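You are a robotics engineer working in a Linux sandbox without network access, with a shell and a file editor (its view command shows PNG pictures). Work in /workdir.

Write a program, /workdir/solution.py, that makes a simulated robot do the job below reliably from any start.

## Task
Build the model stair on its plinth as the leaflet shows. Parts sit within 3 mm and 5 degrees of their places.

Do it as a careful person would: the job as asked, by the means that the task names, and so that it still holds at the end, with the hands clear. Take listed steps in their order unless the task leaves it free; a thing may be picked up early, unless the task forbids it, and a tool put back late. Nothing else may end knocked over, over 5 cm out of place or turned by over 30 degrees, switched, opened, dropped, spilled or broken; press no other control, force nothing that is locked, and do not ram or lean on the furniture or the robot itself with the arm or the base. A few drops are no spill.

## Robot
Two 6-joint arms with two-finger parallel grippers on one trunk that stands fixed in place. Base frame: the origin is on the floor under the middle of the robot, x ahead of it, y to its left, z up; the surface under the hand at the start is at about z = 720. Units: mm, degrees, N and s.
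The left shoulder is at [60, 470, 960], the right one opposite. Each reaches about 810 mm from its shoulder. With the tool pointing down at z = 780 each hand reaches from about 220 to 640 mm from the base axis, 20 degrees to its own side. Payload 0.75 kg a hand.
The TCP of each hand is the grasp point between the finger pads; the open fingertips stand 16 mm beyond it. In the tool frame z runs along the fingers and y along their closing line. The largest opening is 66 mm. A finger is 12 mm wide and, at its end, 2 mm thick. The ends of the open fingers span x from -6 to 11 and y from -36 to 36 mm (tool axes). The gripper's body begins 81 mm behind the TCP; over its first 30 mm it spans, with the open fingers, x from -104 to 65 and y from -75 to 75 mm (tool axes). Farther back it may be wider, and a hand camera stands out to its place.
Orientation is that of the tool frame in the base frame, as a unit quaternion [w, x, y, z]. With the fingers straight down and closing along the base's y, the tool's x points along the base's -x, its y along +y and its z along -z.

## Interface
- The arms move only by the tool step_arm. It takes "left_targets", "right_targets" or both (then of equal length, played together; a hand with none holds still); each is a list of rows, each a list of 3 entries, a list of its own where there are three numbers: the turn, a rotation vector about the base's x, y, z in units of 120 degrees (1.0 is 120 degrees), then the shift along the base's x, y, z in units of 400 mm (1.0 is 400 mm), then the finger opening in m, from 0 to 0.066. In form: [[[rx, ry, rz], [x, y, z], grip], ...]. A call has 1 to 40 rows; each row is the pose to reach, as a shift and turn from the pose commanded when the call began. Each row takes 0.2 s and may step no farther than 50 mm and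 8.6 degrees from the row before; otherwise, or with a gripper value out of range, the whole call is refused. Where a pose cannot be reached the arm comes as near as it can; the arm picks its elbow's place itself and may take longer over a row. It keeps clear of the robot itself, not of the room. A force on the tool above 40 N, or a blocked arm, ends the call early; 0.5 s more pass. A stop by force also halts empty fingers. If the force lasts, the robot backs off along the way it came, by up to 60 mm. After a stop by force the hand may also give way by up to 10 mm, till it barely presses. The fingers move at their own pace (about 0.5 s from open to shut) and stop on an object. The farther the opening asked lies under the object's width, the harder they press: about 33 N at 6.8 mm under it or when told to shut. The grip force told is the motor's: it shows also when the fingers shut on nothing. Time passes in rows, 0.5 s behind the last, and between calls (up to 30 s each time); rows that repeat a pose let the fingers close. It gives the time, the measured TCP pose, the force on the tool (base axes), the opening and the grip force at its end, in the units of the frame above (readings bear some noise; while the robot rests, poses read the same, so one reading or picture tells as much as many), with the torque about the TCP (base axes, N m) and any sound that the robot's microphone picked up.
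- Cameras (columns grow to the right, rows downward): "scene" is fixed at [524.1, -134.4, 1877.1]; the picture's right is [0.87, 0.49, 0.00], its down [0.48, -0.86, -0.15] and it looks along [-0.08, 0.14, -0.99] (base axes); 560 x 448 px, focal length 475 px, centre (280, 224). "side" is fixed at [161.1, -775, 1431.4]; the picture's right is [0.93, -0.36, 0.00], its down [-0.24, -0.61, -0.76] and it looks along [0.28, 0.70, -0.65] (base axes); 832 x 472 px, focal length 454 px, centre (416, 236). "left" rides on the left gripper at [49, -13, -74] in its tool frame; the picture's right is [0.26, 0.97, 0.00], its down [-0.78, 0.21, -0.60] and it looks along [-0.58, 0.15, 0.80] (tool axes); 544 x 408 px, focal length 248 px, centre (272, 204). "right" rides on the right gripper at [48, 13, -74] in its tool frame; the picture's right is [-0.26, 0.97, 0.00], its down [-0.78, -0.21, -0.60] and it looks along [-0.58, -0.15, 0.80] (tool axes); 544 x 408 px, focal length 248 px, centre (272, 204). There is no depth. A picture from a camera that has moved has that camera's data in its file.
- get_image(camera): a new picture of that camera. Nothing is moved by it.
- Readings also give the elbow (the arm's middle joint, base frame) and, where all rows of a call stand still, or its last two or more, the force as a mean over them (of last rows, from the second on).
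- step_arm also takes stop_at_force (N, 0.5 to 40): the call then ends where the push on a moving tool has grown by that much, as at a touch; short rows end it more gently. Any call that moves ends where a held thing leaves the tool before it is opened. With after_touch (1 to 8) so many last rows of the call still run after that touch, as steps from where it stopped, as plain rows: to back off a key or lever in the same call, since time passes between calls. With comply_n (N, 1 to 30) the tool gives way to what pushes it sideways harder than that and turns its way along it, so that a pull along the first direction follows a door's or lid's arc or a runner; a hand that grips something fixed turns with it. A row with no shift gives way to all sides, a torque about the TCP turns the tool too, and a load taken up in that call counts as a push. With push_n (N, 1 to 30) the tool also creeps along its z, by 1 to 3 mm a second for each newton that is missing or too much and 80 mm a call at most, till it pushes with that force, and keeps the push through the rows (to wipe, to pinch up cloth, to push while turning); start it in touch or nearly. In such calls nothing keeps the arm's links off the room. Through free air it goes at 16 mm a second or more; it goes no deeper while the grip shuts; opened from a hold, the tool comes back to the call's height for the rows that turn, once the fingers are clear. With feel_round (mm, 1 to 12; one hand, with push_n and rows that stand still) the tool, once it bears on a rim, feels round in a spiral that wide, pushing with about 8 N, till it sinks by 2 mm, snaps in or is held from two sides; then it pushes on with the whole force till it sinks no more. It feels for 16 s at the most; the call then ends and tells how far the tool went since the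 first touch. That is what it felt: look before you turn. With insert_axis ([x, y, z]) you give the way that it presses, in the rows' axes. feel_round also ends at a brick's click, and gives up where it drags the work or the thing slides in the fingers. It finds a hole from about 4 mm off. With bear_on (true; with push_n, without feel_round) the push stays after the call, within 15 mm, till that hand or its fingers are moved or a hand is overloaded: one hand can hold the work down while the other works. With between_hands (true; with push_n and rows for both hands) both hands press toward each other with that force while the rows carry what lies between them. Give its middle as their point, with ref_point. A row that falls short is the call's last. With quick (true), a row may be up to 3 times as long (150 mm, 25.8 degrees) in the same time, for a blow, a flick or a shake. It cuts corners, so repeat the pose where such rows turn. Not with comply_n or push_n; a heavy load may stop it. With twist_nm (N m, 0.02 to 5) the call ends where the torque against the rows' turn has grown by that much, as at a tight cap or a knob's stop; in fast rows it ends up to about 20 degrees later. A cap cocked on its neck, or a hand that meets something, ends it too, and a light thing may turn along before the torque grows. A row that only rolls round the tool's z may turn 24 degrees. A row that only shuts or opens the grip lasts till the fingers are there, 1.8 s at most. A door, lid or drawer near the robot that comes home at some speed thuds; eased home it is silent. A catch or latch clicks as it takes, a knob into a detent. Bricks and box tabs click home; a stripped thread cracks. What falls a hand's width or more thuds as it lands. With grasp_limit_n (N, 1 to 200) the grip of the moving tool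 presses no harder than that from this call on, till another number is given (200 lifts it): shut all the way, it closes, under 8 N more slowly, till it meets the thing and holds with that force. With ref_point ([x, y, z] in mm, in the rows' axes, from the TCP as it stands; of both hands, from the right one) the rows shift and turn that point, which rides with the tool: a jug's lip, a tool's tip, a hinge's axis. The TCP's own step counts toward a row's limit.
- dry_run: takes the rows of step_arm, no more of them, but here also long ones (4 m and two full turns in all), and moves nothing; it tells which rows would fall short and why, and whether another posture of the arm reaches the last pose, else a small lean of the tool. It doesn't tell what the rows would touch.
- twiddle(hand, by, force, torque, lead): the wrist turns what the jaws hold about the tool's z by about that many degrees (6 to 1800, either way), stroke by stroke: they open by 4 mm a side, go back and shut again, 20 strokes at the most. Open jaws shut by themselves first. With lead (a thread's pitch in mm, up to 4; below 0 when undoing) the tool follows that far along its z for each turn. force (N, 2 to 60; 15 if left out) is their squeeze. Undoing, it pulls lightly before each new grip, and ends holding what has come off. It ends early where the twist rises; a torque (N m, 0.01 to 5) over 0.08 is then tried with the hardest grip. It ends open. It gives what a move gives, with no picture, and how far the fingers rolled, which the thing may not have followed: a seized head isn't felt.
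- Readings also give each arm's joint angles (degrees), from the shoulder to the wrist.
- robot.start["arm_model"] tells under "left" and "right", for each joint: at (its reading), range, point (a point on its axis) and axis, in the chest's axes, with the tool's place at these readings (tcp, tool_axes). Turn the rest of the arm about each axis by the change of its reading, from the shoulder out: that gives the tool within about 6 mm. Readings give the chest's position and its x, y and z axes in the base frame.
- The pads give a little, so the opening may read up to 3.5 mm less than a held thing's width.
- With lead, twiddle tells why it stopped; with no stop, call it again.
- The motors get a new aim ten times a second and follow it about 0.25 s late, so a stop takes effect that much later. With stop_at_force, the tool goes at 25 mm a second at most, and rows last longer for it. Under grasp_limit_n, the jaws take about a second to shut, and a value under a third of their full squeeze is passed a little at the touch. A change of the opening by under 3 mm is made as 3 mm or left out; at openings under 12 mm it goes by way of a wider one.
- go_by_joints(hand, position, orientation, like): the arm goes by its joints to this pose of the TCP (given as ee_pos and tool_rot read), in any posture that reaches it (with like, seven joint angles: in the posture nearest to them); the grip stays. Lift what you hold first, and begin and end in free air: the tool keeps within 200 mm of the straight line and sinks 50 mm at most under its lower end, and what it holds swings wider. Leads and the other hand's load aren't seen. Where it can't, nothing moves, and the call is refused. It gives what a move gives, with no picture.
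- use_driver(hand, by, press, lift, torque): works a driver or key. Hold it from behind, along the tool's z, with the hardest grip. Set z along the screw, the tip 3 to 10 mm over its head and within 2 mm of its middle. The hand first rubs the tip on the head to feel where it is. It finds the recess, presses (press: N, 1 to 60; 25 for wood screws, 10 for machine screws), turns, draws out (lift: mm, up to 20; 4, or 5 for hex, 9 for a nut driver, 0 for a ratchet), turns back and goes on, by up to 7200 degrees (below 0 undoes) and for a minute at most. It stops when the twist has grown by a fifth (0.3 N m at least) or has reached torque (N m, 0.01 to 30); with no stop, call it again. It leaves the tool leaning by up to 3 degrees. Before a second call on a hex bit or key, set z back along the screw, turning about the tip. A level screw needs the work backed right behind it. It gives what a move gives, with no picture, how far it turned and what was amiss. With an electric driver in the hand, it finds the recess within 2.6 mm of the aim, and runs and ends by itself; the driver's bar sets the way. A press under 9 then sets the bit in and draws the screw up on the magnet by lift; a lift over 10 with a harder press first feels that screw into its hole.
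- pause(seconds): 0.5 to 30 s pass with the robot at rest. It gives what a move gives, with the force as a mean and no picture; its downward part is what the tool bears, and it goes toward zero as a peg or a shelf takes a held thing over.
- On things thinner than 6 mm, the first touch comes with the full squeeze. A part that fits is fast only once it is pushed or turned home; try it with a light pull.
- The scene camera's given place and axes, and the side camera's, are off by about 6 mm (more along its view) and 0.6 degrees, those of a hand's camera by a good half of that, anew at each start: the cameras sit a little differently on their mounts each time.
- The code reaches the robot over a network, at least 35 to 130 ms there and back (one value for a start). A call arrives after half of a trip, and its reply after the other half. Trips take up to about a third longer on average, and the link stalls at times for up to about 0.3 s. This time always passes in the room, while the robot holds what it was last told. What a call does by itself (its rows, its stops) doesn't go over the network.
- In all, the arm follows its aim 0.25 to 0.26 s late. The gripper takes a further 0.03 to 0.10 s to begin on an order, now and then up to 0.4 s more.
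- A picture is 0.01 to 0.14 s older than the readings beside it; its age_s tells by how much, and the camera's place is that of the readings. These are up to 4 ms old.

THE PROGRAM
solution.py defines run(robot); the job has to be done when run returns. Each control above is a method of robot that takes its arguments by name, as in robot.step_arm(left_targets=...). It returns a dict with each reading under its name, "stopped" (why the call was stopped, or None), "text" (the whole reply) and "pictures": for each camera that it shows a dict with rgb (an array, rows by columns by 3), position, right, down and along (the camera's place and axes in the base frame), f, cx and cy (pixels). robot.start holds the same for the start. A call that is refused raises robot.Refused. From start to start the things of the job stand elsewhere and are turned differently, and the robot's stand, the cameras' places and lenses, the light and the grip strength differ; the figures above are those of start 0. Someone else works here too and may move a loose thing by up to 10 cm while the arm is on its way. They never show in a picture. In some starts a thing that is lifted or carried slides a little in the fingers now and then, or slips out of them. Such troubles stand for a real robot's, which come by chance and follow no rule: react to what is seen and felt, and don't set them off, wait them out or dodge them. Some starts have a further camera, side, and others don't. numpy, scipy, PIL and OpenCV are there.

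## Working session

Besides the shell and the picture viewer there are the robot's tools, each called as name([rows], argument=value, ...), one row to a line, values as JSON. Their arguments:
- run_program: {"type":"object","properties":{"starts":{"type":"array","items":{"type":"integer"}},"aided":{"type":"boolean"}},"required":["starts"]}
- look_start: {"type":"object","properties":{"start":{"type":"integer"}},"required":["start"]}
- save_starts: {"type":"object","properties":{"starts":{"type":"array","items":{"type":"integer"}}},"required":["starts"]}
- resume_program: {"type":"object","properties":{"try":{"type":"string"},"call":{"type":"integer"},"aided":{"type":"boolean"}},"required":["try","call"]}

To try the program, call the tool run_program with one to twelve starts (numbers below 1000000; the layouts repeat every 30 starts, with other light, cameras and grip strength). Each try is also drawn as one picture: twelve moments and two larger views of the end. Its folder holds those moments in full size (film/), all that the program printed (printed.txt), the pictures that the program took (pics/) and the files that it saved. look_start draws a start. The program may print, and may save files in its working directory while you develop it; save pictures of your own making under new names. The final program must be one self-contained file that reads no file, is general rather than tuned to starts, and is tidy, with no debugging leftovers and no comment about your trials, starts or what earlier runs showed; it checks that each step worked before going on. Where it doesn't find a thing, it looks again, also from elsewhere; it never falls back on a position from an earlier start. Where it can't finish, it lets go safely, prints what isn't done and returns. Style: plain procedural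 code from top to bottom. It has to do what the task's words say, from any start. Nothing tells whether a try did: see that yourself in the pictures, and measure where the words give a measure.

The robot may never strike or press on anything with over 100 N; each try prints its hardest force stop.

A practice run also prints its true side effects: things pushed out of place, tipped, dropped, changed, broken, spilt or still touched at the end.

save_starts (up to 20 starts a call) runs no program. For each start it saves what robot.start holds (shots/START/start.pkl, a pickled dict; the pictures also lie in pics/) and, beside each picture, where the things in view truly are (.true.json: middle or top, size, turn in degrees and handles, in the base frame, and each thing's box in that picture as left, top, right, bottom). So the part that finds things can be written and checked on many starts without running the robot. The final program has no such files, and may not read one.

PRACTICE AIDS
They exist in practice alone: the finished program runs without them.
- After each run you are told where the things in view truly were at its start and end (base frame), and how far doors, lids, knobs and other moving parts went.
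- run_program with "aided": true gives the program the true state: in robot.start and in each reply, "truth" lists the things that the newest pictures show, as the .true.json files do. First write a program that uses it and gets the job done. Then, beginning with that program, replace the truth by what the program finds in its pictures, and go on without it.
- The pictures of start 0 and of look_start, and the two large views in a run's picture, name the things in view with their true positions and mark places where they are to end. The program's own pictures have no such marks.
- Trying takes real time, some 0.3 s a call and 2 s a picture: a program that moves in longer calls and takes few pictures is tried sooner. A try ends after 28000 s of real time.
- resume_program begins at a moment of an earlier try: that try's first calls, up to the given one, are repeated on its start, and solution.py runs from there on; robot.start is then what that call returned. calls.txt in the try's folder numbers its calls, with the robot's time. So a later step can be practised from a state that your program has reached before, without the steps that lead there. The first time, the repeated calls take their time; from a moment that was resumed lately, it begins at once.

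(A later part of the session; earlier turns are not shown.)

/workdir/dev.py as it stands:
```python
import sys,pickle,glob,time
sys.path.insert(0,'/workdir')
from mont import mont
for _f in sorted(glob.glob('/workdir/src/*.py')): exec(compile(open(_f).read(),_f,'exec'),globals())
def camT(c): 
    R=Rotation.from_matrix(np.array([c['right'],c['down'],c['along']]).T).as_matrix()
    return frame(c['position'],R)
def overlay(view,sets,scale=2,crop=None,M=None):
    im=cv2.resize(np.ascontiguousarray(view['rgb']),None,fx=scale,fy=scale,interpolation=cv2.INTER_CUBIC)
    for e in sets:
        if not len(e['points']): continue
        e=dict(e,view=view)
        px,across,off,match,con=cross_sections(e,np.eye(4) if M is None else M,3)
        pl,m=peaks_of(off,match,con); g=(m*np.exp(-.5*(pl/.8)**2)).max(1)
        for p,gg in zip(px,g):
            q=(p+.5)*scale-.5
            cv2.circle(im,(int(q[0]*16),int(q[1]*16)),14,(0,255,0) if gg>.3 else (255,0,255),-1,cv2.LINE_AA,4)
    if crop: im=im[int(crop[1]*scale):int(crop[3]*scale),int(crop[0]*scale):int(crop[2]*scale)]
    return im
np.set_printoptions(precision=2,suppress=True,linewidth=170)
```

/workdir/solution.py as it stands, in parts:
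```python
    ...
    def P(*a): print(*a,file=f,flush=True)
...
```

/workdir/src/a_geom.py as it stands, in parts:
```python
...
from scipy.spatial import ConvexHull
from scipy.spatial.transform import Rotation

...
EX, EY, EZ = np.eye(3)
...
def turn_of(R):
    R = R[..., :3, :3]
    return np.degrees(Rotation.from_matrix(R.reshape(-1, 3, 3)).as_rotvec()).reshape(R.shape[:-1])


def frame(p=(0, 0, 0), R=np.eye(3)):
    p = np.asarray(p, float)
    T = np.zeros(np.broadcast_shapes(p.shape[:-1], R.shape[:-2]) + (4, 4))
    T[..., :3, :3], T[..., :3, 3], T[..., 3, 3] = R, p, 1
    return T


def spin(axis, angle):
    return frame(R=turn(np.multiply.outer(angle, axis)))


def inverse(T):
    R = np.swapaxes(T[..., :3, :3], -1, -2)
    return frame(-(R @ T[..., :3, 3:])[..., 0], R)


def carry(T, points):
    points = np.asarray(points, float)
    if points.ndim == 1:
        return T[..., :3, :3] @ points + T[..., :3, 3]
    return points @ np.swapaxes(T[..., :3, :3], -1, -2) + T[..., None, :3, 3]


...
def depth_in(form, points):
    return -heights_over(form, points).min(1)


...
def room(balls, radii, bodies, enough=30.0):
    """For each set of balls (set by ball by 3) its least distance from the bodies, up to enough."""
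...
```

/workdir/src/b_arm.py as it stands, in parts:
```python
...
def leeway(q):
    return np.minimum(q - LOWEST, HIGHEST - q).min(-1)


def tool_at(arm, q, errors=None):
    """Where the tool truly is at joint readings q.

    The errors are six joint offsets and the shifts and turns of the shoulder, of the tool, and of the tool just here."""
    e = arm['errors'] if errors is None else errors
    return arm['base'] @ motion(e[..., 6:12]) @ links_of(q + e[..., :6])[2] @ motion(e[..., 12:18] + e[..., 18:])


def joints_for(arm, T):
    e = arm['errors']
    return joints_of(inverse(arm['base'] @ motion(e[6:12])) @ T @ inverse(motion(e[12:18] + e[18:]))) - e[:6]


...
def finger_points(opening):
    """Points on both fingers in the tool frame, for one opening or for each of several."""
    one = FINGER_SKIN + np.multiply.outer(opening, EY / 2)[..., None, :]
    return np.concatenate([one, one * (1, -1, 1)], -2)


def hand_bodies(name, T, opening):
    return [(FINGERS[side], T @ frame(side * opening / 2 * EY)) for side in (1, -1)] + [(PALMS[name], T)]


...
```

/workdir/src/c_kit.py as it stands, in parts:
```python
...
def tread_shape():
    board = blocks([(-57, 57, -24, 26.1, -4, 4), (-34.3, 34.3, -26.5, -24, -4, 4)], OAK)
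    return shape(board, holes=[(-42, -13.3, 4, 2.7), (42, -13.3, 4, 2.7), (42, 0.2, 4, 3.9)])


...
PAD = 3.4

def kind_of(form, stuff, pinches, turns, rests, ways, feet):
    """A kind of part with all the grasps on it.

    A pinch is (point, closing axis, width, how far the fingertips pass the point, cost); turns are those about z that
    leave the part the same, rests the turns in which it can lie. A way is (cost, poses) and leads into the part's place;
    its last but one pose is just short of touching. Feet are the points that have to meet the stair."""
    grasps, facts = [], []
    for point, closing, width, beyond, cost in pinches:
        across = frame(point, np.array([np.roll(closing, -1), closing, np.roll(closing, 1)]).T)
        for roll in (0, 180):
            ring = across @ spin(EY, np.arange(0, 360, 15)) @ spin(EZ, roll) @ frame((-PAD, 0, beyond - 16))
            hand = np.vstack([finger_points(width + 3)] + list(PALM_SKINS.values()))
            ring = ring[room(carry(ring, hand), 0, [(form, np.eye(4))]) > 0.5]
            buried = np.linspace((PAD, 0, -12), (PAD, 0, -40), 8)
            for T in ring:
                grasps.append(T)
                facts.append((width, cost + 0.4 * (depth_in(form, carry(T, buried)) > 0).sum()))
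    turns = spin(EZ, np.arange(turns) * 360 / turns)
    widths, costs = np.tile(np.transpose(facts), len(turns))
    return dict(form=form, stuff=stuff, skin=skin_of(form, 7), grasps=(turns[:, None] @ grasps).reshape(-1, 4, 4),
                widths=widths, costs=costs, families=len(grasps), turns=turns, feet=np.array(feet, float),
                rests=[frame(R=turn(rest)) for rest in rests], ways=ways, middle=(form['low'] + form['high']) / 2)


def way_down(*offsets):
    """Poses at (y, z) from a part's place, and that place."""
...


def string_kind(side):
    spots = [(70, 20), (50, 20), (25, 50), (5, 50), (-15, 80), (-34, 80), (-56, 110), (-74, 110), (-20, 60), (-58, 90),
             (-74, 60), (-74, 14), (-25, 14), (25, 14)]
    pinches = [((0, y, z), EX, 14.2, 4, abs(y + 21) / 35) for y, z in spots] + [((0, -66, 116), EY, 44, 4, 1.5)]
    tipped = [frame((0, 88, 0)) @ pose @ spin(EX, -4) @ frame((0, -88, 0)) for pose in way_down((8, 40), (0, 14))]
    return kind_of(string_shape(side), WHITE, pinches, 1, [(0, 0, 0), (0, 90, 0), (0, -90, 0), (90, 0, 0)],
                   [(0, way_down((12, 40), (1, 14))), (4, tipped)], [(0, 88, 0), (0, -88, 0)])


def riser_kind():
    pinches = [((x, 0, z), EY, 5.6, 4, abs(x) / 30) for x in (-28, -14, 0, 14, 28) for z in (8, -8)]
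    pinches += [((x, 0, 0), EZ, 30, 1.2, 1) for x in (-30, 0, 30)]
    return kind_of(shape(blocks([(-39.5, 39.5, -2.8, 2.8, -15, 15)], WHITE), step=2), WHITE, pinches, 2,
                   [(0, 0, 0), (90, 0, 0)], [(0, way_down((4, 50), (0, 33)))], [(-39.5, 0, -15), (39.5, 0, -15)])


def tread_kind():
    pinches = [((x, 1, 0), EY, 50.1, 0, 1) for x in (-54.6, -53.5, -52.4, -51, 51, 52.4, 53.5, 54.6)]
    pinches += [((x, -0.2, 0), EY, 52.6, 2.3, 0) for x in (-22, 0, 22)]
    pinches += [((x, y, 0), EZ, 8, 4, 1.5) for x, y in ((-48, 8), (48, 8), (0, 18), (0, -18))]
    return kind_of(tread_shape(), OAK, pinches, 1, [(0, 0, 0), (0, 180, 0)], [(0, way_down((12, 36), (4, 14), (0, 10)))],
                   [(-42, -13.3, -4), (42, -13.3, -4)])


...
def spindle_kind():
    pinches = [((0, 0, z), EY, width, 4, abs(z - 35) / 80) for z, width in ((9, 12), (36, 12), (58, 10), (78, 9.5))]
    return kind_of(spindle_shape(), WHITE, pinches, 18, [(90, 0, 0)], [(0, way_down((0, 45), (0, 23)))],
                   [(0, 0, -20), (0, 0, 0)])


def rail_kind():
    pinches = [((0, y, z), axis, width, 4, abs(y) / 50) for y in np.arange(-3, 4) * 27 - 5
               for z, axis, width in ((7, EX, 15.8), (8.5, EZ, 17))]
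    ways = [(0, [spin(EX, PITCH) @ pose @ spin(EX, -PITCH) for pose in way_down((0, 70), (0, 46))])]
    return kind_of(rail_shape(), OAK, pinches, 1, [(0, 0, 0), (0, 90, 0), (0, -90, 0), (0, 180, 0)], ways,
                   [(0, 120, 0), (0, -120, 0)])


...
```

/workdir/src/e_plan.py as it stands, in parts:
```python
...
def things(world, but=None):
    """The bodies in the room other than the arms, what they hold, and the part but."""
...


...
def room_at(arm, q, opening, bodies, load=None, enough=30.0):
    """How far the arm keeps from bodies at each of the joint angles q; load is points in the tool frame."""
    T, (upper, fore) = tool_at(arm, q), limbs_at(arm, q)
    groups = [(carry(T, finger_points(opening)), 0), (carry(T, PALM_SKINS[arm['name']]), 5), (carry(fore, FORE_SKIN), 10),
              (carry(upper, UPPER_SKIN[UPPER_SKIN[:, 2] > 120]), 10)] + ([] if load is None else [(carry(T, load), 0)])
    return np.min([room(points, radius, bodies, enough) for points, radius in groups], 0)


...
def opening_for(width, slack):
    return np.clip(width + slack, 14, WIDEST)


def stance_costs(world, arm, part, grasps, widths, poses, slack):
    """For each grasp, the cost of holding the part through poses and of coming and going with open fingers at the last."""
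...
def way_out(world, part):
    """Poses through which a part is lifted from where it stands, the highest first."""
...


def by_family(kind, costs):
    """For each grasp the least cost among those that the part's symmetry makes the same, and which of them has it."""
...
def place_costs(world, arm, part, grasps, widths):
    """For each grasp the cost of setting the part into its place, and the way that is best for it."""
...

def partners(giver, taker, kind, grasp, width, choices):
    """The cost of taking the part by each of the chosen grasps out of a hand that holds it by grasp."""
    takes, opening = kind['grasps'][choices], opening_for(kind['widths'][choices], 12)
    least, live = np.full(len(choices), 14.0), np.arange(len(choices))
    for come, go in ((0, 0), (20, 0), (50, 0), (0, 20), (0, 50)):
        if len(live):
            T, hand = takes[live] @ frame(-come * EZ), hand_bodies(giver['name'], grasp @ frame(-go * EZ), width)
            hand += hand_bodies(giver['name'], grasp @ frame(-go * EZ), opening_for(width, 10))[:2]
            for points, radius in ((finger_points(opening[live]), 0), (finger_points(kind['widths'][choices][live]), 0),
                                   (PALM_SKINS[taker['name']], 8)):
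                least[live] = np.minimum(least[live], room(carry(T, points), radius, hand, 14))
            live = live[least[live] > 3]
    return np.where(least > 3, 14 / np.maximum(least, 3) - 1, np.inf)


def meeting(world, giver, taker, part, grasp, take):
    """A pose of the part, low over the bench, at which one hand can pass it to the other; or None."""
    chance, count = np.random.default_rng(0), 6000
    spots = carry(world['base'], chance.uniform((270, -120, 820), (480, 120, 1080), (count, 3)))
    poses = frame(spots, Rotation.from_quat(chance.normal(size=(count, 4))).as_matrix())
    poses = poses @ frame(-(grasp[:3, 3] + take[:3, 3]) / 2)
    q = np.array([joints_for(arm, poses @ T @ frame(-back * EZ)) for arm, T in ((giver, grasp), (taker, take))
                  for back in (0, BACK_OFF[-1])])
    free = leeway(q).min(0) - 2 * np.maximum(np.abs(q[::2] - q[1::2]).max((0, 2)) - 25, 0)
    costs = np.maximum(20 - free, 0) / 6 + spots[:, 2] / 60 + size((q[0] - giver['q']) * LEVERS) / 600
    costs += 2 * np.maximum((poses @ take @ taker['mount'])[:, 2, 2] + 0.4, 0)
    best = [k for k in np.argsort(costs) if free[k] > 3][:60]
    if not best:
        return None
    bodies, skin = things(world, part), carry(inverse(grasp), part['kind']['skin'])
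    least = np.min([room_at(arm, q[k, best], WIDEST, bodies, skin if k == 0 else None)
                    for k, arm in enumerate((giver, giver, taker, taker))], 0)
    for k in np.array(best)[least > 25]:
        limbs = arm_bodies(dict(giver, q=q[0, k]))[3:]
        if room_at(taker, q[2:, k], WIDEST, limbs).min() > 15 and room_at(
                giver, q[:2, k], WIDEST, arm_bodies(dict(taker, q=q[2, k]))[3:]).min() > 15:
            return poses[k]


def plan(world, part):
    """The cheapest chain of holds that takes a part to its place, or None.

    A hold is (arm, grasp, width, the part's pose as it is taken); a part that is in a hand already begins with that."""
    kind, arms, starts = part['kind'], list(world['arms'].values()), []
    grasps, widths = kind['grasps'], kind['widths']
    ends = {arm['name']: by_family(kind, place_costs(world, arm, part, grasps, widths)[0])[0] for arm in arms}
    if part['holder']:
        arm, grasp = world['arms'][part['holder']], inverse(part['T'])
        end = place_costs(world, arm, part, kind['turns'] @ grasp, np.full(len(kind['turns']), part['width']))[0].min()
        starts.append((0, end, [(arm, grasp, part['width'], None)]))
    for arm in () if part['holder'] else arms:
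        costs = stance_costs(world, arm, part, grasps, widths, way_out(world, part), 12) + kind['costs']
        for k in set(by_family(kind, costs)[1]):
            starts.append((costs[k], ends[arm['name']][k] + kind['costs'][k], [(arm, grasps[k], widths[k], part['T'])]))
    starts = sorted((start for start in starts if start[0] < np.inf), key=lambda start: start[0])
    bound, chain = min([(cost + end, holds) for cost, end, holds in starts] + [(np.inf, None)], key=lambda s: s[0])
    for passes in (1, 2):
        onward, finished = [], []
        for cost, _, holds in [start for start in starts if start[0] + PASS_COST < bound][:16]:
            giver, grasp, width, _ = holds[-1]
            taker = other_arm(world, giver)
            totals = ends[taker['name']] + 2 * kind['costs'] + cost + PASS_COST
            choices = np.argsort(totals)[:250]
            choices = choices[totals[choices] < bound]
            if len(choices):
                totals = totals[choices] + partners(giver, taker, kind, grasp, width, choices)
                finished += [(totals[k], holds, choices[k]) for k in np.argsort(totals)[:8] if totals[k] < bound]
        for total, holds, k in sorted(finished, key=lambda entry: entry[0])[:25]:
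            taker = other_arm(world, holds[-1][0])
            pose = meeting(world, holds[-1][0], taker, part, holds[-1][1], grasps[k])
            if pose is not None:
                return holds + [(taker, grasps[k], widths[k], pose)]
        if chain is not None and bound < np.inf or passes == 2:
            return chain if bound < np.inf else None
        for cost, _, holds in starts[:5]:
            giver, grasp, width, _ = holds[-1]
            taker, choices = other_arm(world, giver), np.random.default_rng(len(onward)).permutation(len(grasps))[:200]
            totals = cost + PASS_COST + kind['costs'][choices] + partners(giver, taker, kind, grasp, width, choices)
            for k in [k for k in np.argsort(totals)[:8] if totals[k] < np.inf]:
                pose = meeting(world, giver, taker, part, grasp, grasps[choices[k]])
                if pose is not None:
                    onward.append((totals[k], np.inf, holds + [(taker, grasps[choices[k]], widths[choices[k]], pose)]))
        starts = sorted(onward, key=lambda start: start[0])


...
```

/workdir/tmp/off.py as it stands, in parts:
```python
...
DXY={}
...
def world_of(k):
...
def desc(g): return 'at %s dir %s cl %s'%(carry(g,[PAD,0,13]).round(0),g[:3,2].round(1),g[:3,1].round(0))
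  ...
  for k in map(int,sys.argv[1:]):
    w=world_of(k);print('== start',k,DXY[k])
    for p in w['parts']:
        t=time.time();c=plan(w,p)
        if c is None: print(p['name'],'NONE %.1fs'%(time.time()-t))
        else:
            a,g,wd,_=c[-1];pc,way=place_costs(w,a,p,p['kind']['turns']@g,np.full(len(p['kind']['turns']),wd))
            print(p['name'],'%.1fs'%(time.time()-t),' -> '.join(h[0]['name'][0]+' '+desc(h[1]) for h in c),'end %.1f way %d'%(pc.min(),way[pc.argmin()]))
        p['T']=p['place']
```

```bash
cd /workdir; cat >> tmp/off.py <<'E'
def why(w,arm,part,poses,slack,top=8,sel=None):
    kind=part['kind'];grasps,widths=kind['grasps'],kind['widths']
    if sel is not None: grasps,widths=grasps[sel],widths[sel]
    held=poses[-1]@grasps
    frames=[held]+[held@frame(-b*EZ) for b in BACK_OFF[::-1]]+[p@grasps for p in poses[:-1]]
    q=joints_for(arm,np.array(frames));free=leeway(q).min(0);ok=np.flatnonzero((free>-3)&(np.abs(q-q[0]).max((0,2))<45))
    print(part['name'],arm['name'],'reach ok',len(ok))
    if not len(ok): return
    B=things(w,part)
    r=np.array([room_at(arm,q[k,ok],opening_for(widths[ok],slack) if k<4 else widths[ok]+2,B,enough=8.) for k in range(len(q))])
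    for i in np.argsort(-r.min(0))[:top]:
        k=r[:,i].argmin();qq=q[k,ok[i]][None];op=opening_for(widths[ok[i]],slack) if k<4 else widths[ok[i]]+2
        rb=[room_at(arm,qq,op,[b],enough=8.)[0] for b in B];fr=room(carry(tool_at(arm,qq),finger_points(op)),0,B,8.)[0]
        print('  ',desc(grasps[ok[i]]),'camup' if held[ok[i]][2,0]>0 else 'camdn','free %.0f'%free[ok[i]],r[:,i].round(1),'body',np.argmin(rb),'fing %.1f'%fr)
E
cat > tmp/t.py <<'E'
import sys;sys.path.insert(0,'/workdir/tmp')
from off import *
w=world_of(3);P=w['parts'];L,R=w['arms'].values()
print(P[16]['T'][:3,3],turn_of(P[16]['T']))
P[0]['T']=P[0]['place']
why(w,R,P[1],way_out(w,P[1]),12,4)
why(w,R,P[1],[P[1]['place']@x for x in P[1]['kind']['ways'][1][1]],7,4)
P[1]['T']=P[1]['place'];P[2]['T']=P[2]['place']
why(w,L,P[3],[P[3]['place']@x for x in P[3]['kind']['ways'][0][1]],7,5)
why(w,L,P[3],way_out(w,P[3]),12,3)
for p in P[:16]: p['T']=p['place']
for a in (L,R):
  why(w,a,P[16],way_out(w,P[16]),12,3)
  why(w,a,P[16],[P[16]['place']@x for x in P[16]['kind']['ways'][0][1]],7,5)
E
OMP_NUM_THREADS=1 python3 tmp/t.py
```

```text
[-87. -52.   0.] [0. 0. 1.]
bored string right reach ok 10
   at [  1. -66. 115.] dir [ 0.7  0.  -0.7] cl [0. 1. 0.] camdn free 4 [8. 8. 8. 8. 8. 8.] body 0 fing 8.0
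   at [  0. -66. 115.] dir [ 0.5  0.  -0.9] cl [0. 1. 0.] camdn free 24 [8. 8. 8. 8. 8. 8.] body 0 fing 8.0
   at [  0. -66. 115.] dir [ 0.3  0.  -1. ] cl [0. 1. 0.] camdn free 13 [8. 8. 8. 8. 8. 8.] body 0 fing 8.0
   at [  0. -66. 115.] dir [ 0.5  0.  -0.9] cl [-0. -1. -0.] camup free 1 [8. 8. 8. 8. 8. 8.] body 0 fing 8.0
bored string right reach ok 4
   at [  1. -66. 116.] dir [ 0.9  0.  -0.5] cl [0. 1. 0.] camdn free 1 [-1.4  8.   8.   2.8  8.   7. ] body 0 fing -1.4
   at [  1. -66. 116.] dir [ 0.9  0.  -0.5] cl [-0. -1. -0.] camup free 2 [-2.9  8.   8.   1.4  8.   8. ] body 0 fing -2.9
   at [  1. -66. 116.] dir [ 1.   0.  -0.3] cl [0. 1. 0.] camdn free 1 [-6.1  5.6 -3.5 -3.4  1.8 -6.1] body 9 fing 1.0
   at [  1. -66. 116.] dir [ 1.   0.  -0.3] cl [-0. -1. -0.] camup free 1 [-7.   1.  -3.5 -4.3  8.  -1.2] body 0 fing -7.0
riser 2 left reach ok 50
   at [-13.  -0.   7.] dir [ 0.7  0.  -0.7] cl [-0.  1.  0.] camdn free -0 [0.5 8.  6.4 2.4 8.  8. ] body 9 fing 0.5
   at [-13.   0.   7.] dir [ 0.7  0.  -0.7] cl [0. 1. 0.] camdn free -0 [0.5 8.  6.4 2.4 8.  8. ] body 9 fing 0.5
   at [1. 0. 8.] dir [ 0.9  0.  -0.5] cl [0. 1. 0.] camdn free -1 [-0.3  8.   4.7  1.3  8.   8. ] body 9 fing -0.3
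   at [1. 0. 8.] dir [ 0.9  0.  -0.5] cl [-0.  1.  0.] camdn free -1 [-0.3  8.   4.7  1.3  8.   8. ] body 9 fing -0.3
   at [-13.   0.   7.] dir [ 0.7  0.  -0.7] cl [-0. -1. -0.] camup free 1 [-2.3  8.   6.4  0.6  8.   8. ] body 9 fing -2.3
riser 2 left reach ok 270
   at [-28.   0.   7.] dir [ 0.5  0.  -0.9] cl [0. 1. 0.] camdn free 15 [8. 8. 8. 8. 8. 8.] body 0 fing 8.0
   at [-27.   0.   7.] dir [ 0.7  0.  -0.7] cl [0. 1. 0.] camdn free 11 [8. 8. 8. 8. 8. 8.] body 0 fing 8.0
   at [-28.   0.   7.] dir [-0.  0. -1.] cl [0. 1. 0.] camup free 5 [8. 8. 8. 8. 8. 8.] body 0 fing 8.0
handrail left reach ok 8
   at [ 0. 76.  6.] dir [ 0.  -0.5 -0.9] cl [1. 0. 0.] camdn free -1 [-3.5  2.5 -1.1 -2.3  2.7 -1.1] body 0 fing -3.5
   at [ 0. 76.  6.] dir [ 0.  -0.5 -0.9] cl [-1.  0. -0.] camup free -0 [-4.1  3.8 -0.6 -2.4  1.5 -2.5] body 0 fing -4.1
   at [ 0. 75.  6.] dir [ 0.  -0.7 -0.7] cl [1. 0. 0.] camdn free 2 [-4.9  3.1 -3.8 -4.1  2.5 -1.1] body 0 fing -4.9
handrail left reach ok 14
   at [ 1. 76.  8.] dir [1. 0. 0.] cl [0. 0. 1.] camdn free -1 [-6.3  8.   8.   1.   8.   8. ] body 16 fing -0.7
   at [ 1. 49.  8.] dir [ 1.  -0.3  0. ] cl [ 0.  0. -1.] camup free -1 [-6.5  8.   7.  -6.2  8.   8. ] body 16 fing 5.1
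   at [ 1. 49.  8.] dir [ 1.  -0.3  0. ] cl [0. 0. 1.] camdn free -1 [-6.9  8.   7.2 -5.3  8.   8. ] body 16 fing 4.3
   at [ 1. 76.  8.] dir [ 1.  -0.3  0. ] cl [0. 0. 1.] camdn free 0 [-7.2  8.   7.9 -1.   8.   8. ] body 16 fing -2.5
   at [ 1. 22.  8.] dir [ 0.9 -0.5  0. ] cl [0. 0. 1.] camdn free -3 [-7.3  8.  -4.4 -7.5  8.   8. ] body 16 fing 0.5
handrail right reach ok 52
   at [  0. -85.   6.] dir [ 0.   0.5 -0.9] cl [1. 0. 0.] camup free 12 [-3.8  6.4 -1.5 -3.9 -1.6 -1.6] body 0 fing -3.9
   at [  0. -85.   6.] dir [ 0.   0.5 -0.9] cl [-1.  0.  0.] camdn free 12 [-4.7  8.   3.4 -4.6  0.2 -0.5] body 0 fing -4.7
   at [  0. -58.   6.] dir [ 0.   0.7 -0.7] cl [-1.  0.  0.] camdn free 8 [-4.9  8.  -0.7 -4.7 -0.8 -2.2] body 0 fing -4.9
handrail right reach ok 15
   at [  1. -59.   8.] dir [1.  0.3 0. ] cl [-0.  0. -1.] camup free 14 [1.8 8.  8.  5.2 8.  8. ] body 24 fing 1.8
   at [  1. -59.   8.] dir [1. 0. 0.] cl [ 0.  0. -1.] camup free 3 [0.7 8.  8.  3.3 8.  8. ] body 18 fing 2.8
   at [  1. -59.   8.] dir [0.9 0.5 0. ] cl [-0.  0. -1.] camup free 4 [-0.4  8.   8.   3.1  8.   8. ] body 24 fing -0.4
   at [  1. -86.   8.] dir [1.  0.3 0. ] cl [-0.  0. -1.] camup free 18 [-1.   8.   8.   6.4  8.   8. ] body 24 fing -1.0
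   at [ 1. -5.  8.] dir [0.9 0.5 0. ] cl [-0.  0. -1.] camup free 7 [-1.5  8.   8.   3.3  8.   8. ] body 18 fing -0.1
```

View /workdir/shots/3/pics/000_scene.png

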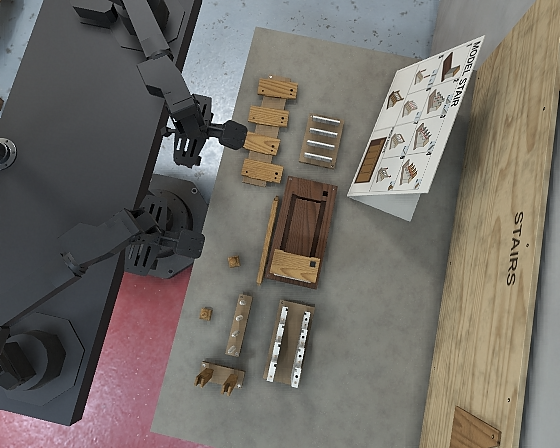

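```bash
cd /workdir; python3 - <<'E'
s=open('src/c_kit.py').read()
s=s.replace('''def kind_of(form, stuff, pinches, turns, rests, ways, feet):''','''def kind_of(form, stuff, pinches, turns, rests, ways, feet, step=10):''')
a=s.index('    grasps, facts = [], []');b=s.index('    turns = spin(EZ')
s=s[:a]+'''    grasps, facts, ring = [], [], spin(EY, np.arange(0, 360, step))[:, None] @ spin(EZ, np.array([0, 180]))
    throat = np.linspace((PAD, 0, -10), (PAD, 0, -80), 15)
    for point, closing, width, beyond, cost in pinches:
        across = frame(point, np.array([np.roll(closing, -1), closing, np.roll(closing, 1)]).T)
        T = across @ ring.reshape(-1, 4, 4) @ frame((-PAD, 0, beyond - 16))
        buried = (depth_in(form, carry(T, throat).reshape(-1, 3)) > 0).reshape(len(T), -1).sum(1)
        T, buried = T[buried < 8], buried[buried < 8]
        free = room(carry(T, np.vstack([finger_points(width + 4)] + list(PALM_SKINS.values()))), 0, [(form, np.eye(4))], 2)
        grasps += list(T[free > 0.5])
        facts += [(width, cost + 0.4 * count) for count in buried[free > 0.5]]
'''+s[b:]
s=s.replace('''[((0, -66, 116), EY, 44, 4, 1.5)]''','''[((0, -66, z), EY, 44, 3, 2) for z in (114, 117)]''').replace('spin(EX, -4) @','spin(EX, -5.5) @')
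s=s.replace('''4, abs(x) / 30) for x in (-28, -14, 0, 14, 28) for z in (8, -8)]''','''4, abs(x) / 30 + (z > 9) / 2) for x in (-28, -14, 0, 14, 28) for z in (8, 11, -8)]''')
s=s.replace('''    pinches = [((x, 1, 0), EY, 50.1, 0, 1) for x in (-54.6, -53.5, -52.4, -51, 51, 52.4, 53.5, 54.6)]
    pinches += [((x, -0.2, 0), EY, 52.6, 2.3, 0) for x in (-22, 0, 22)]
''','''    pinches = [((side * x, 1, 0), EY, 50.1, 3.5, 1) for x in (55, 56.2, 57.4) for side in (1, -1)]
    pinches += [((x, -0.2, z), EY, 52.6, 0, cost) for x in (-22, 0, 22) for z, cost in ((-1.5, 0), (1.2, 1))]
''').replace('''[(0, way_down((12, 36), (4, 14), (0, 10)))],
''','''ways,
''').replace('''    return kind_of(tread_shape()''','''    straight = way_down((12, 36), (4, 14), (0, 10))
    ways = [(0, straight), (2, straight[:-1] + [frame(4.6 * EZ)])]
    return kind_of(tread_shape()''')
s=s.replace('''                   [(0, 0, -20), (0, 0, 0)])''','''                   [(0, 0, -20), (0, 0, 0)], 15)''')
s=s.replace('''for y in np.arange(-3, 4) * 27 - 5
               for z, axis, width in ((7, EX, 15.8), (8.5, EZ, 17))]''','''for y in np.arange(-8, 9) * 13.4 - 2
               for z, axis, width in ((7, EX, 15.8), (8.5, EZ, 17))]''')
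open('src/c_kit.py','w').write(s)
s=open('src/e_plan.py').read()
s=s.replace('''    return np.min([room(points, radius, bodies, enough) for points, radius in groups], 0)
''','''    least = np.full(len(q), float(enough))
    for points, radius in groups:
        if least.max() > 0:
            least[least > 0] = np.minimum(least[least > 0], room(points[least > 0], radius, bodies, enough))
    return least
''')
open('src/e_plan.py','w').write(s)
s=open('tmp/off.py').read()
s=s.replace("""            print(p['name'],'%.1fs'%(time.time()-t),' -> '.join(h[0]['name'][0]+' '+desc(h[1]) for h in c),'end %.1f way %d'%(pc.min(),way[pc.argmin()]))
        p['T']=p['place']""","""            if V: print(p['name'],'%.1fs'%(time.time()-t),' -> '.join(h[0]['name'][0]+' '+desc(h[1]) for h in c),'end %.1f way %d'%(pc.min(),way[pc.argmin()]))
            line.append(''.join(h[0]['name'][0] for h in c)+'%.0f'%pc.min())
        p['T']=p['place']
    print(k,DXY[k],' '.join(line),'%.0fs'%(time.time()-t0),flush=True)""").replace("print('== start',k,DXY[k])","line=[];t0=time.time();V=len(sys.argv)<4").replace("print(p['name'],'NONE %.1fs'%(time.time()-t))","line.append('NONE:'+p['name'])")
open('tmp/off.py','w').write(s)
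E
export OMP_NUM_THREADS=1; (python3 tmp/off.py `seq 0 14` > tmp/o1 2>&1 &  python3 tmp/off.py `seq 15 29` > tmp/o2 2>&1; wait) ; cat tmp/o1 tmp/o2
```

```text
[('plain string', 619), ('bored string', 619), ('riser 1', 2512), ('riser 2', 2512), ('riser 3', 2512), ('riser 4', 2512), ('tread 1', 1036), ('tread 2', 1036), ('tread 3', 1036), ('tread 4', 1036), ('short post', 1096), ('tall post', 1036), ('spindle 1', 3240), ('spindle 2', 3240), ('spindle 3', 3240), ('spindle 4', 3240), ('handrail', 1665), ('lower cap', 1024), ('upper cap', 1024)]
0 (0, 0) r0 rl1 l0 l0 l0 l1 lrl1 lrl1 lr1 lr6 rl0 r0 l0 r1 r0 r0 l1 rl0 rl1 39s
1 (0, 0) r0 rl1 l0 l0 l0 l1 lrl1 l1 lr1 lr6 rl0 r0 l0 r1 r0 r0 l0 rl0 rl1 38s
2 (-50, -100) r0 r0 l0 l1 l3 lr1 lr1 lr1 lr1 lr6 r1 r0 r0 r0 r0 r0 l1 rl0 r0 35s
3 (100, -50) r5 rlr7 l3 l6 NONE:riser 3 lr4 l2 l3 lr1 lr6 rl2 r0 rl1 rl0 r0 r0 NONE:handrail rl0 r1 21s
4 (50, -100) r0 r5 l3 lr2 lr4 lr4 l2 l3 lr1 lr6 rl2 r0 r0 r0 r0 r0 lr1 rl0 r0 22s
5 (-50, -150) r0 r0 l1 l6 NONE:riser 3 NONE:riser 4 lr1 lr1 lr1 lr6 r1 r0 r0 r0 r0 r0 l0 r0 r0 43s
6 (-50, 50) r0 rl0 l0 l0 l0 l0 l2 lrl1 lr2 lr6 rl0 r0 l0 l0 r0 r0 l1 rl0 rl0 38s
7 (0, -150) r0 r0 l3 NONE:riser 2 NONE:riser 3 NONE:riser 4 r1 lr1 lr1 lr6 r2 r0 r0 r0 r0 r0 rl2 r1 r0 39s
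8 (50, -50) r0 rlr5 l1 l2 l4 lr4 l1 l2 lr1 lr6 rl1 r0 rl0 r0 r0 r0 l3 rl0 r1 31s
9 (0, 0) r0 rl1 l0 l0 l0 l1 lrl1 lrl1 lr1 lr6 rl0 r0 l0 r1 r0 r0 rl1 rl0 rl1 42s
10 (50, -100) r0 r5 l3 lr2 lr4 lr4 l2 lr1 lr1 lr6 rl2 r0 r0 r0 r0 r0 rlr1 rl0 r0 25s
11 (-50, -100) r0 r0 l0 l1 l3 lr1 lr1 lr1 lr1 lr6 r1 r0 r0 r0 r0 r0 lr1 rl0 r0 35s
12 (50, -50) r0 rlr5 l1 l2 l4 lr4 l1 l2 lr1 lr6 rl1 r0 rl0 r0 r0 r0 l3 rl0 r1 26s
13 (-50, -100) r0 r0 l0 l1 l3 lr1 lr1 lr1 lr1 lr6 r1 r0 r0 r0 r0 r0 NONE:handrail rl0 r0 33s
14 (50, 0) rl0 NONE:bored string l0 l1 l1 l3 l1 l1 lr2 lr6 rl0 r0 rl0 rl0 r0 r1 l1 rl0 r1 30s
[('plain string', 619), ('bored string', 619), ('riser 1', 2512), ('riser 2', 2512), ('riser 3', 2512), ('riser 4', 2512), ('tread 1', 1036), ('tread 2', 1036), ('tread 3', 1036), ('tread 4', 1036), ('short post', 1096), ('tall post', 1036), ('spindle 1', 3240), ('spindle 2', 3240), ('spindle 3', 3240), ('spindle 4', 3240), ('handrail', 1665), ('lower cap', 1024), ('upper cap', 1024)]
15 (-50, -150) r0 r0 l1 l6 NONE:riser 3 NONE:riser 4 lr1 lr1 lr1 lr6 r1 r0 r0 r0 r0 r0 l1 r0 r0 50s
16 (0, -100) r0 r0 l1 l2 lr4 lr1 lr2 lr1 lr1 lr6 rl0 r0 r0 r0 r0 r0 l1 rl0 r0 27s
17 (-50, 0) r0 r0 l0 l0 l0 l0 lrl1 lr3 lr1 lr6 rl0 r0 l0 r0 r0 r0 l0 rl0 r0 43s
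18 (50, 0) rl0 NONE:bored string l0 l1 l1 l3 l1 l1 l1 lr6 rl0 r0 rl0 rl0 r0 r1 rl1 rl0 r1 32s
19 (-50, 50) r0 rl0 l0 l0 l0 l0 l2 lrl1 lr2 lr6 rl0 r0 l0 l0 r0 r0 rl0 rl0 rl0 41s
20 (-50, -50) r0 r1 l0 l0 l1 l2 lr3 lr1 lr1 lr6 rl0 r0 r0 r0 r0 r0 rl0 rl0 r0 33s
21 (-50, 50) r0 rl0 l0 l0 l0 l0 l2 lrl1 lr2 lr6 rl0 r0 l0 l0 r0 r0 l1 rl0 rl0 39s
22 (0, -50) r0 r2 l0 l0 l2 l6 l1 l1 lr1 lr6 rl0 r0 r1 r0 r0 r0 rl4 rl0 r0 31s
23 (0, -100) r0 r0 l1 l2 lr4 lr1 lr2 l3 lr1 lr6 rl0 r0 r0 r0 r0 r0 rl1 rl0 r0 35s
24 (-50, 50) r0 rl0 l0 l0 l0 l0 l2 lrl1 lr2 l5 rl0 r0 l0 l0 r0 r0 NONE:handrail rl0 rl0 45s
25 (50, -50) r0 rlr5 l1 l2 l4 lr4 l1 l2 lr1 lr6 rl1 r0 rl0 r0 r0 r0 l3 rl0 r1 27s
26 (0, 0) r0 rl1 l0 l0 l0 l1 lrl1 lrl1 lr1 lr6 rl0 r0 l0 r1 r0 r0 NONE:handrail rl0 rl1 43s
27 (-50, -50) r0 r1 l0 l0 l1 l2 lr3 lr1 lr1 lr5 rl0 r0 r0 r0 r0 r0 l0 rl0 r0 36s
28 (-50, -100) r0 r0 l0 l1 l3 lr1 lr1 lr1 lr1 lr6 r1 r0 r0 r0 r0 r0 l0 rl0 r0 35s
29 (-50, 50) r0 rl0 l0 l0 l0 l0 l2 lrl1 lr2 lr6 rl0 r0 l0 l0 r0 r0 l2 rl0 rl0 37s
```

```bash
cd /workdir; python3 - <<'E'
s=open('src/e_plan.py').read()
a=s.index('def partners(');b=s.index('def meeting(')
s=s[:a]+'''def rough_apart(grasps, widths):
    """A guess at how far the two hands keep from each other, for each left grasp and each right one."""
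    radii, balls = np.array([3, 7, 15] * 2 + [24, 24, 24, 28, 15, 30]), []
    for T, width in zip(grasps, widths):
        finger = np.array([(3, 3, 13), (2, 7, -4), (0, 16, -38)]) + np.multiply.outer(width, EY / 2)[:, None]
        palm = np.tile([(0, -52, -97), (0, 0, -97), (0, 52, -97), (-85, 0, -115), (55, 0, -81), (0, 0, -160)], (len(T), 1, 1))
        balls.append(carry(T, np.concatenate([finger, finger * (1, -1, 1), palm], 1)).astype(np.float32))
    return np.min([cdist(balls[0][:, i], balls[1][:, j]) - radii[i] - radii[j] for i in range(12) for j in range(12)], 0)


def hands_apart(first, second):
    """How far two hands keep from each other when one of them comes or goes; each is (arm, grasp, width)."""
    least = 14
    for (arm, grasp, width), (other, take, span) in ((first, second), (second, first)):
        T = take @ frame(np.outer((0, 10, 20, 35, 50), -EZ))
        hand = hand_bodies(arm['name'], grasp, width)
        for points, radius in ((finger_points(span), 0), (finger_points(opening_for(span, 12)), 0), (PALM_SKINS[other['name']], 8)):
            least = min(least, room(carry(T, points), radius, hand, 14).min())
    return least


'''+s[b:s.index('def plan(')]+'''def plan(world, part):
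    """The cheapest chain of holds that takes a part to its place, and its cost.

    A hold is (arm, grasp, width, the part's pose as it is taken); a part that is in a hand already begins with that."""
    kind, holds, firsts, lasts = part['kind'], [], [], []
    grasps, widths, count = kind['grasps'], kind['widths'], len(kind['grasps'])
    chance = np.random.default_rng(len(kind['grasps']))
    for arm in world['arms'].values():
        last = by_family(kind, place_costs(world, arm, part, grasps, widths)[0])[0] + kind['costs']
        first = np.full(count, np.inf)
        if not part['holder']:
            costs = stance_costs(world, arm, part, grasps, widths, way_out(world, part), 10) + kind['costs']
            best = by_family(kind, costs)[1]
            first[best] = costs[best]
        chosen = [np.argsort(first + last)[:5], chance.permutation(count)[:120]]
        chosen += [np.argsort(costs + chance.uniform(0, 4, count))[:min(200, (costs < np.inf).sum())] for costs in (first, last)]
        chosen = np.unique(np.concatenate(chosen))
        holds.append([(arm, grasps[k], widths[k], kind['costs'][k]) for k in chosen])
        firsts, lasts = firsts + list(first[chosen]), lasts + list(last[chosen])
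        if arm['held'] is part:
            own = kind['turns'] @ inverse(part['T'])
            holds[-1].append((arm, own[0], part['width'], 0))
            firsts.append(0)
            lasts.append(place_costs(world, arm, part, own, np.full(len(own), part['width']))[0].min())
    apart = rough_apart(*([np.array([hold[k] for hold in side]) for side in holds] for k in (1, 2)))
    lefts, holds = len(holds[0]), holds[0] + holds[1]
    lengths, meetings = np.full((len(holds) + 2,) * 2, np.inf), {}
    lengths[:lefts, lefts:-2] = np.where(apart > 3, 5 + 20 / np.clip(apart, 3, 25), np.inf)
    lengths[:-2, :-2] = np.minimum(lengths, lengths.T)[:-2, :-2] + [hold[3] for hold in holds]
    lengths[-2, :-2], lengths[:-2, -1] = np.add(firsts, 0.01), np.add(lasts, 0.01)
    for _ in range(120):
        costs, before = dijkstra(lengths, indices=len(holds), return_predecessors=True)
        if costs[-1] == np.inf:
            break
        chain = [before[-1]]
        while before[chain[0]] < len(holds):
            chain.insert(0, before[chain[0]])
        for a, b in zip(chain, chain[1:]):
            if (a, b) not in meetings:
                fits = hands_apart(holds[a][:3], holds[b][:3]) > 3
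                meetings[a, b] = meeting(world, holds[a][0], holds[b][0], part, holds[a][1], holds[b][1]) if fits else None
            if meetings[a, b] is None:
                lengths[a] += 0.1
                lengths[:, b] += 0.1
                lengths[a, b] = np.inf
                break
        else:
            poses = [part['T']] + [meetings[pair] for pair in zip(chain, chain[1:])]
            return [holds[k][:3] + (pose,) for k, pose in zip(chain, poses)], costs[-1]
    return None, np.inf
'''
open('src/e_plan.py','w').write(s)
s=open('src/a_geom.py').read()
s=s.replace("from scipy.spatial.transform","from scipy.spatial.distance import cdist\nfrom scipy.spatial.transform")
open('src/a_geom.py','w').write(s)
s=open('tmp/off.py').read()
s=s.replace("c=plan(w,p)","c,cost=plan(w,p)").replace("'%.0f'%pc.min()","'%.0f'%(cost-5*len(c)+5)")
open('tmp/off.py','w').write(s)
E
export OMP_NUM_THREADS=1; (python3 tmp/off.py 0 3 5 7 > tmp/o1 2>&1 &  python3 tmp/off.py 13 14 24 26  > tmp/o2 2>&1; wait) ; cat tmp/o1 tmp/o2 | grep -v "^\[("
```

```text
0 (0, 0) r2 rl3 l0 l0 l0 l2 lrl6 lrl6 lr5 lr10 rl2 r0 l2 r2 r1 r0 l2 rl3 rl4 25s
3 (100, -50) r9 rlr14 l3 l9 NONE:riser 3 lr4 l4 l5 lr5 lr10 rl3 r4 rl3 rl2 r1 r0 NONE:handrail rl3 r7 8s
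5 (-50, -150) r0 r0 l1 lr2 lr2 lr2 lr5 lr5 lr5 lr8 r2 r0 r0 r0 r0 r0 l6 r5 r4 25s
7 (0, -150) r0 r0 l5 lr2 lr2 lr2 r4 lr5 lr5 lr8 r5 r0 r0 r0 r0 r0 rl7 r7 r4 19s
13 (-50, -100) r0 r0 l0 l1 l3 lr2 lr5 lr5 lr5 lr8 r4 r0 r0 r0 r0 r0 NONE:handrail rl3 r4 29s
14 (50, 0) rl2 rl17 l0 l1 l2 l4 l3 l3 lr6 lr10 rl2 r0 rl2 rl1 r1 r1 l5 rl3 r8 15s
24 (-50, 50) r2 rl2 l0 l0 l0 l0 l5 lrl6 lr6 l10 rl2 r0 l1 l1 r1 r0 NONE:handrail rl3 rl3 29s
26 (0, 0) r2 rl3 l0 l0 l0 l2 lrl6 lrl6 lr5 lr10 rl2 r0 l2 r2 r1 r0 NONE:handrail rl3 rl4 25s
```

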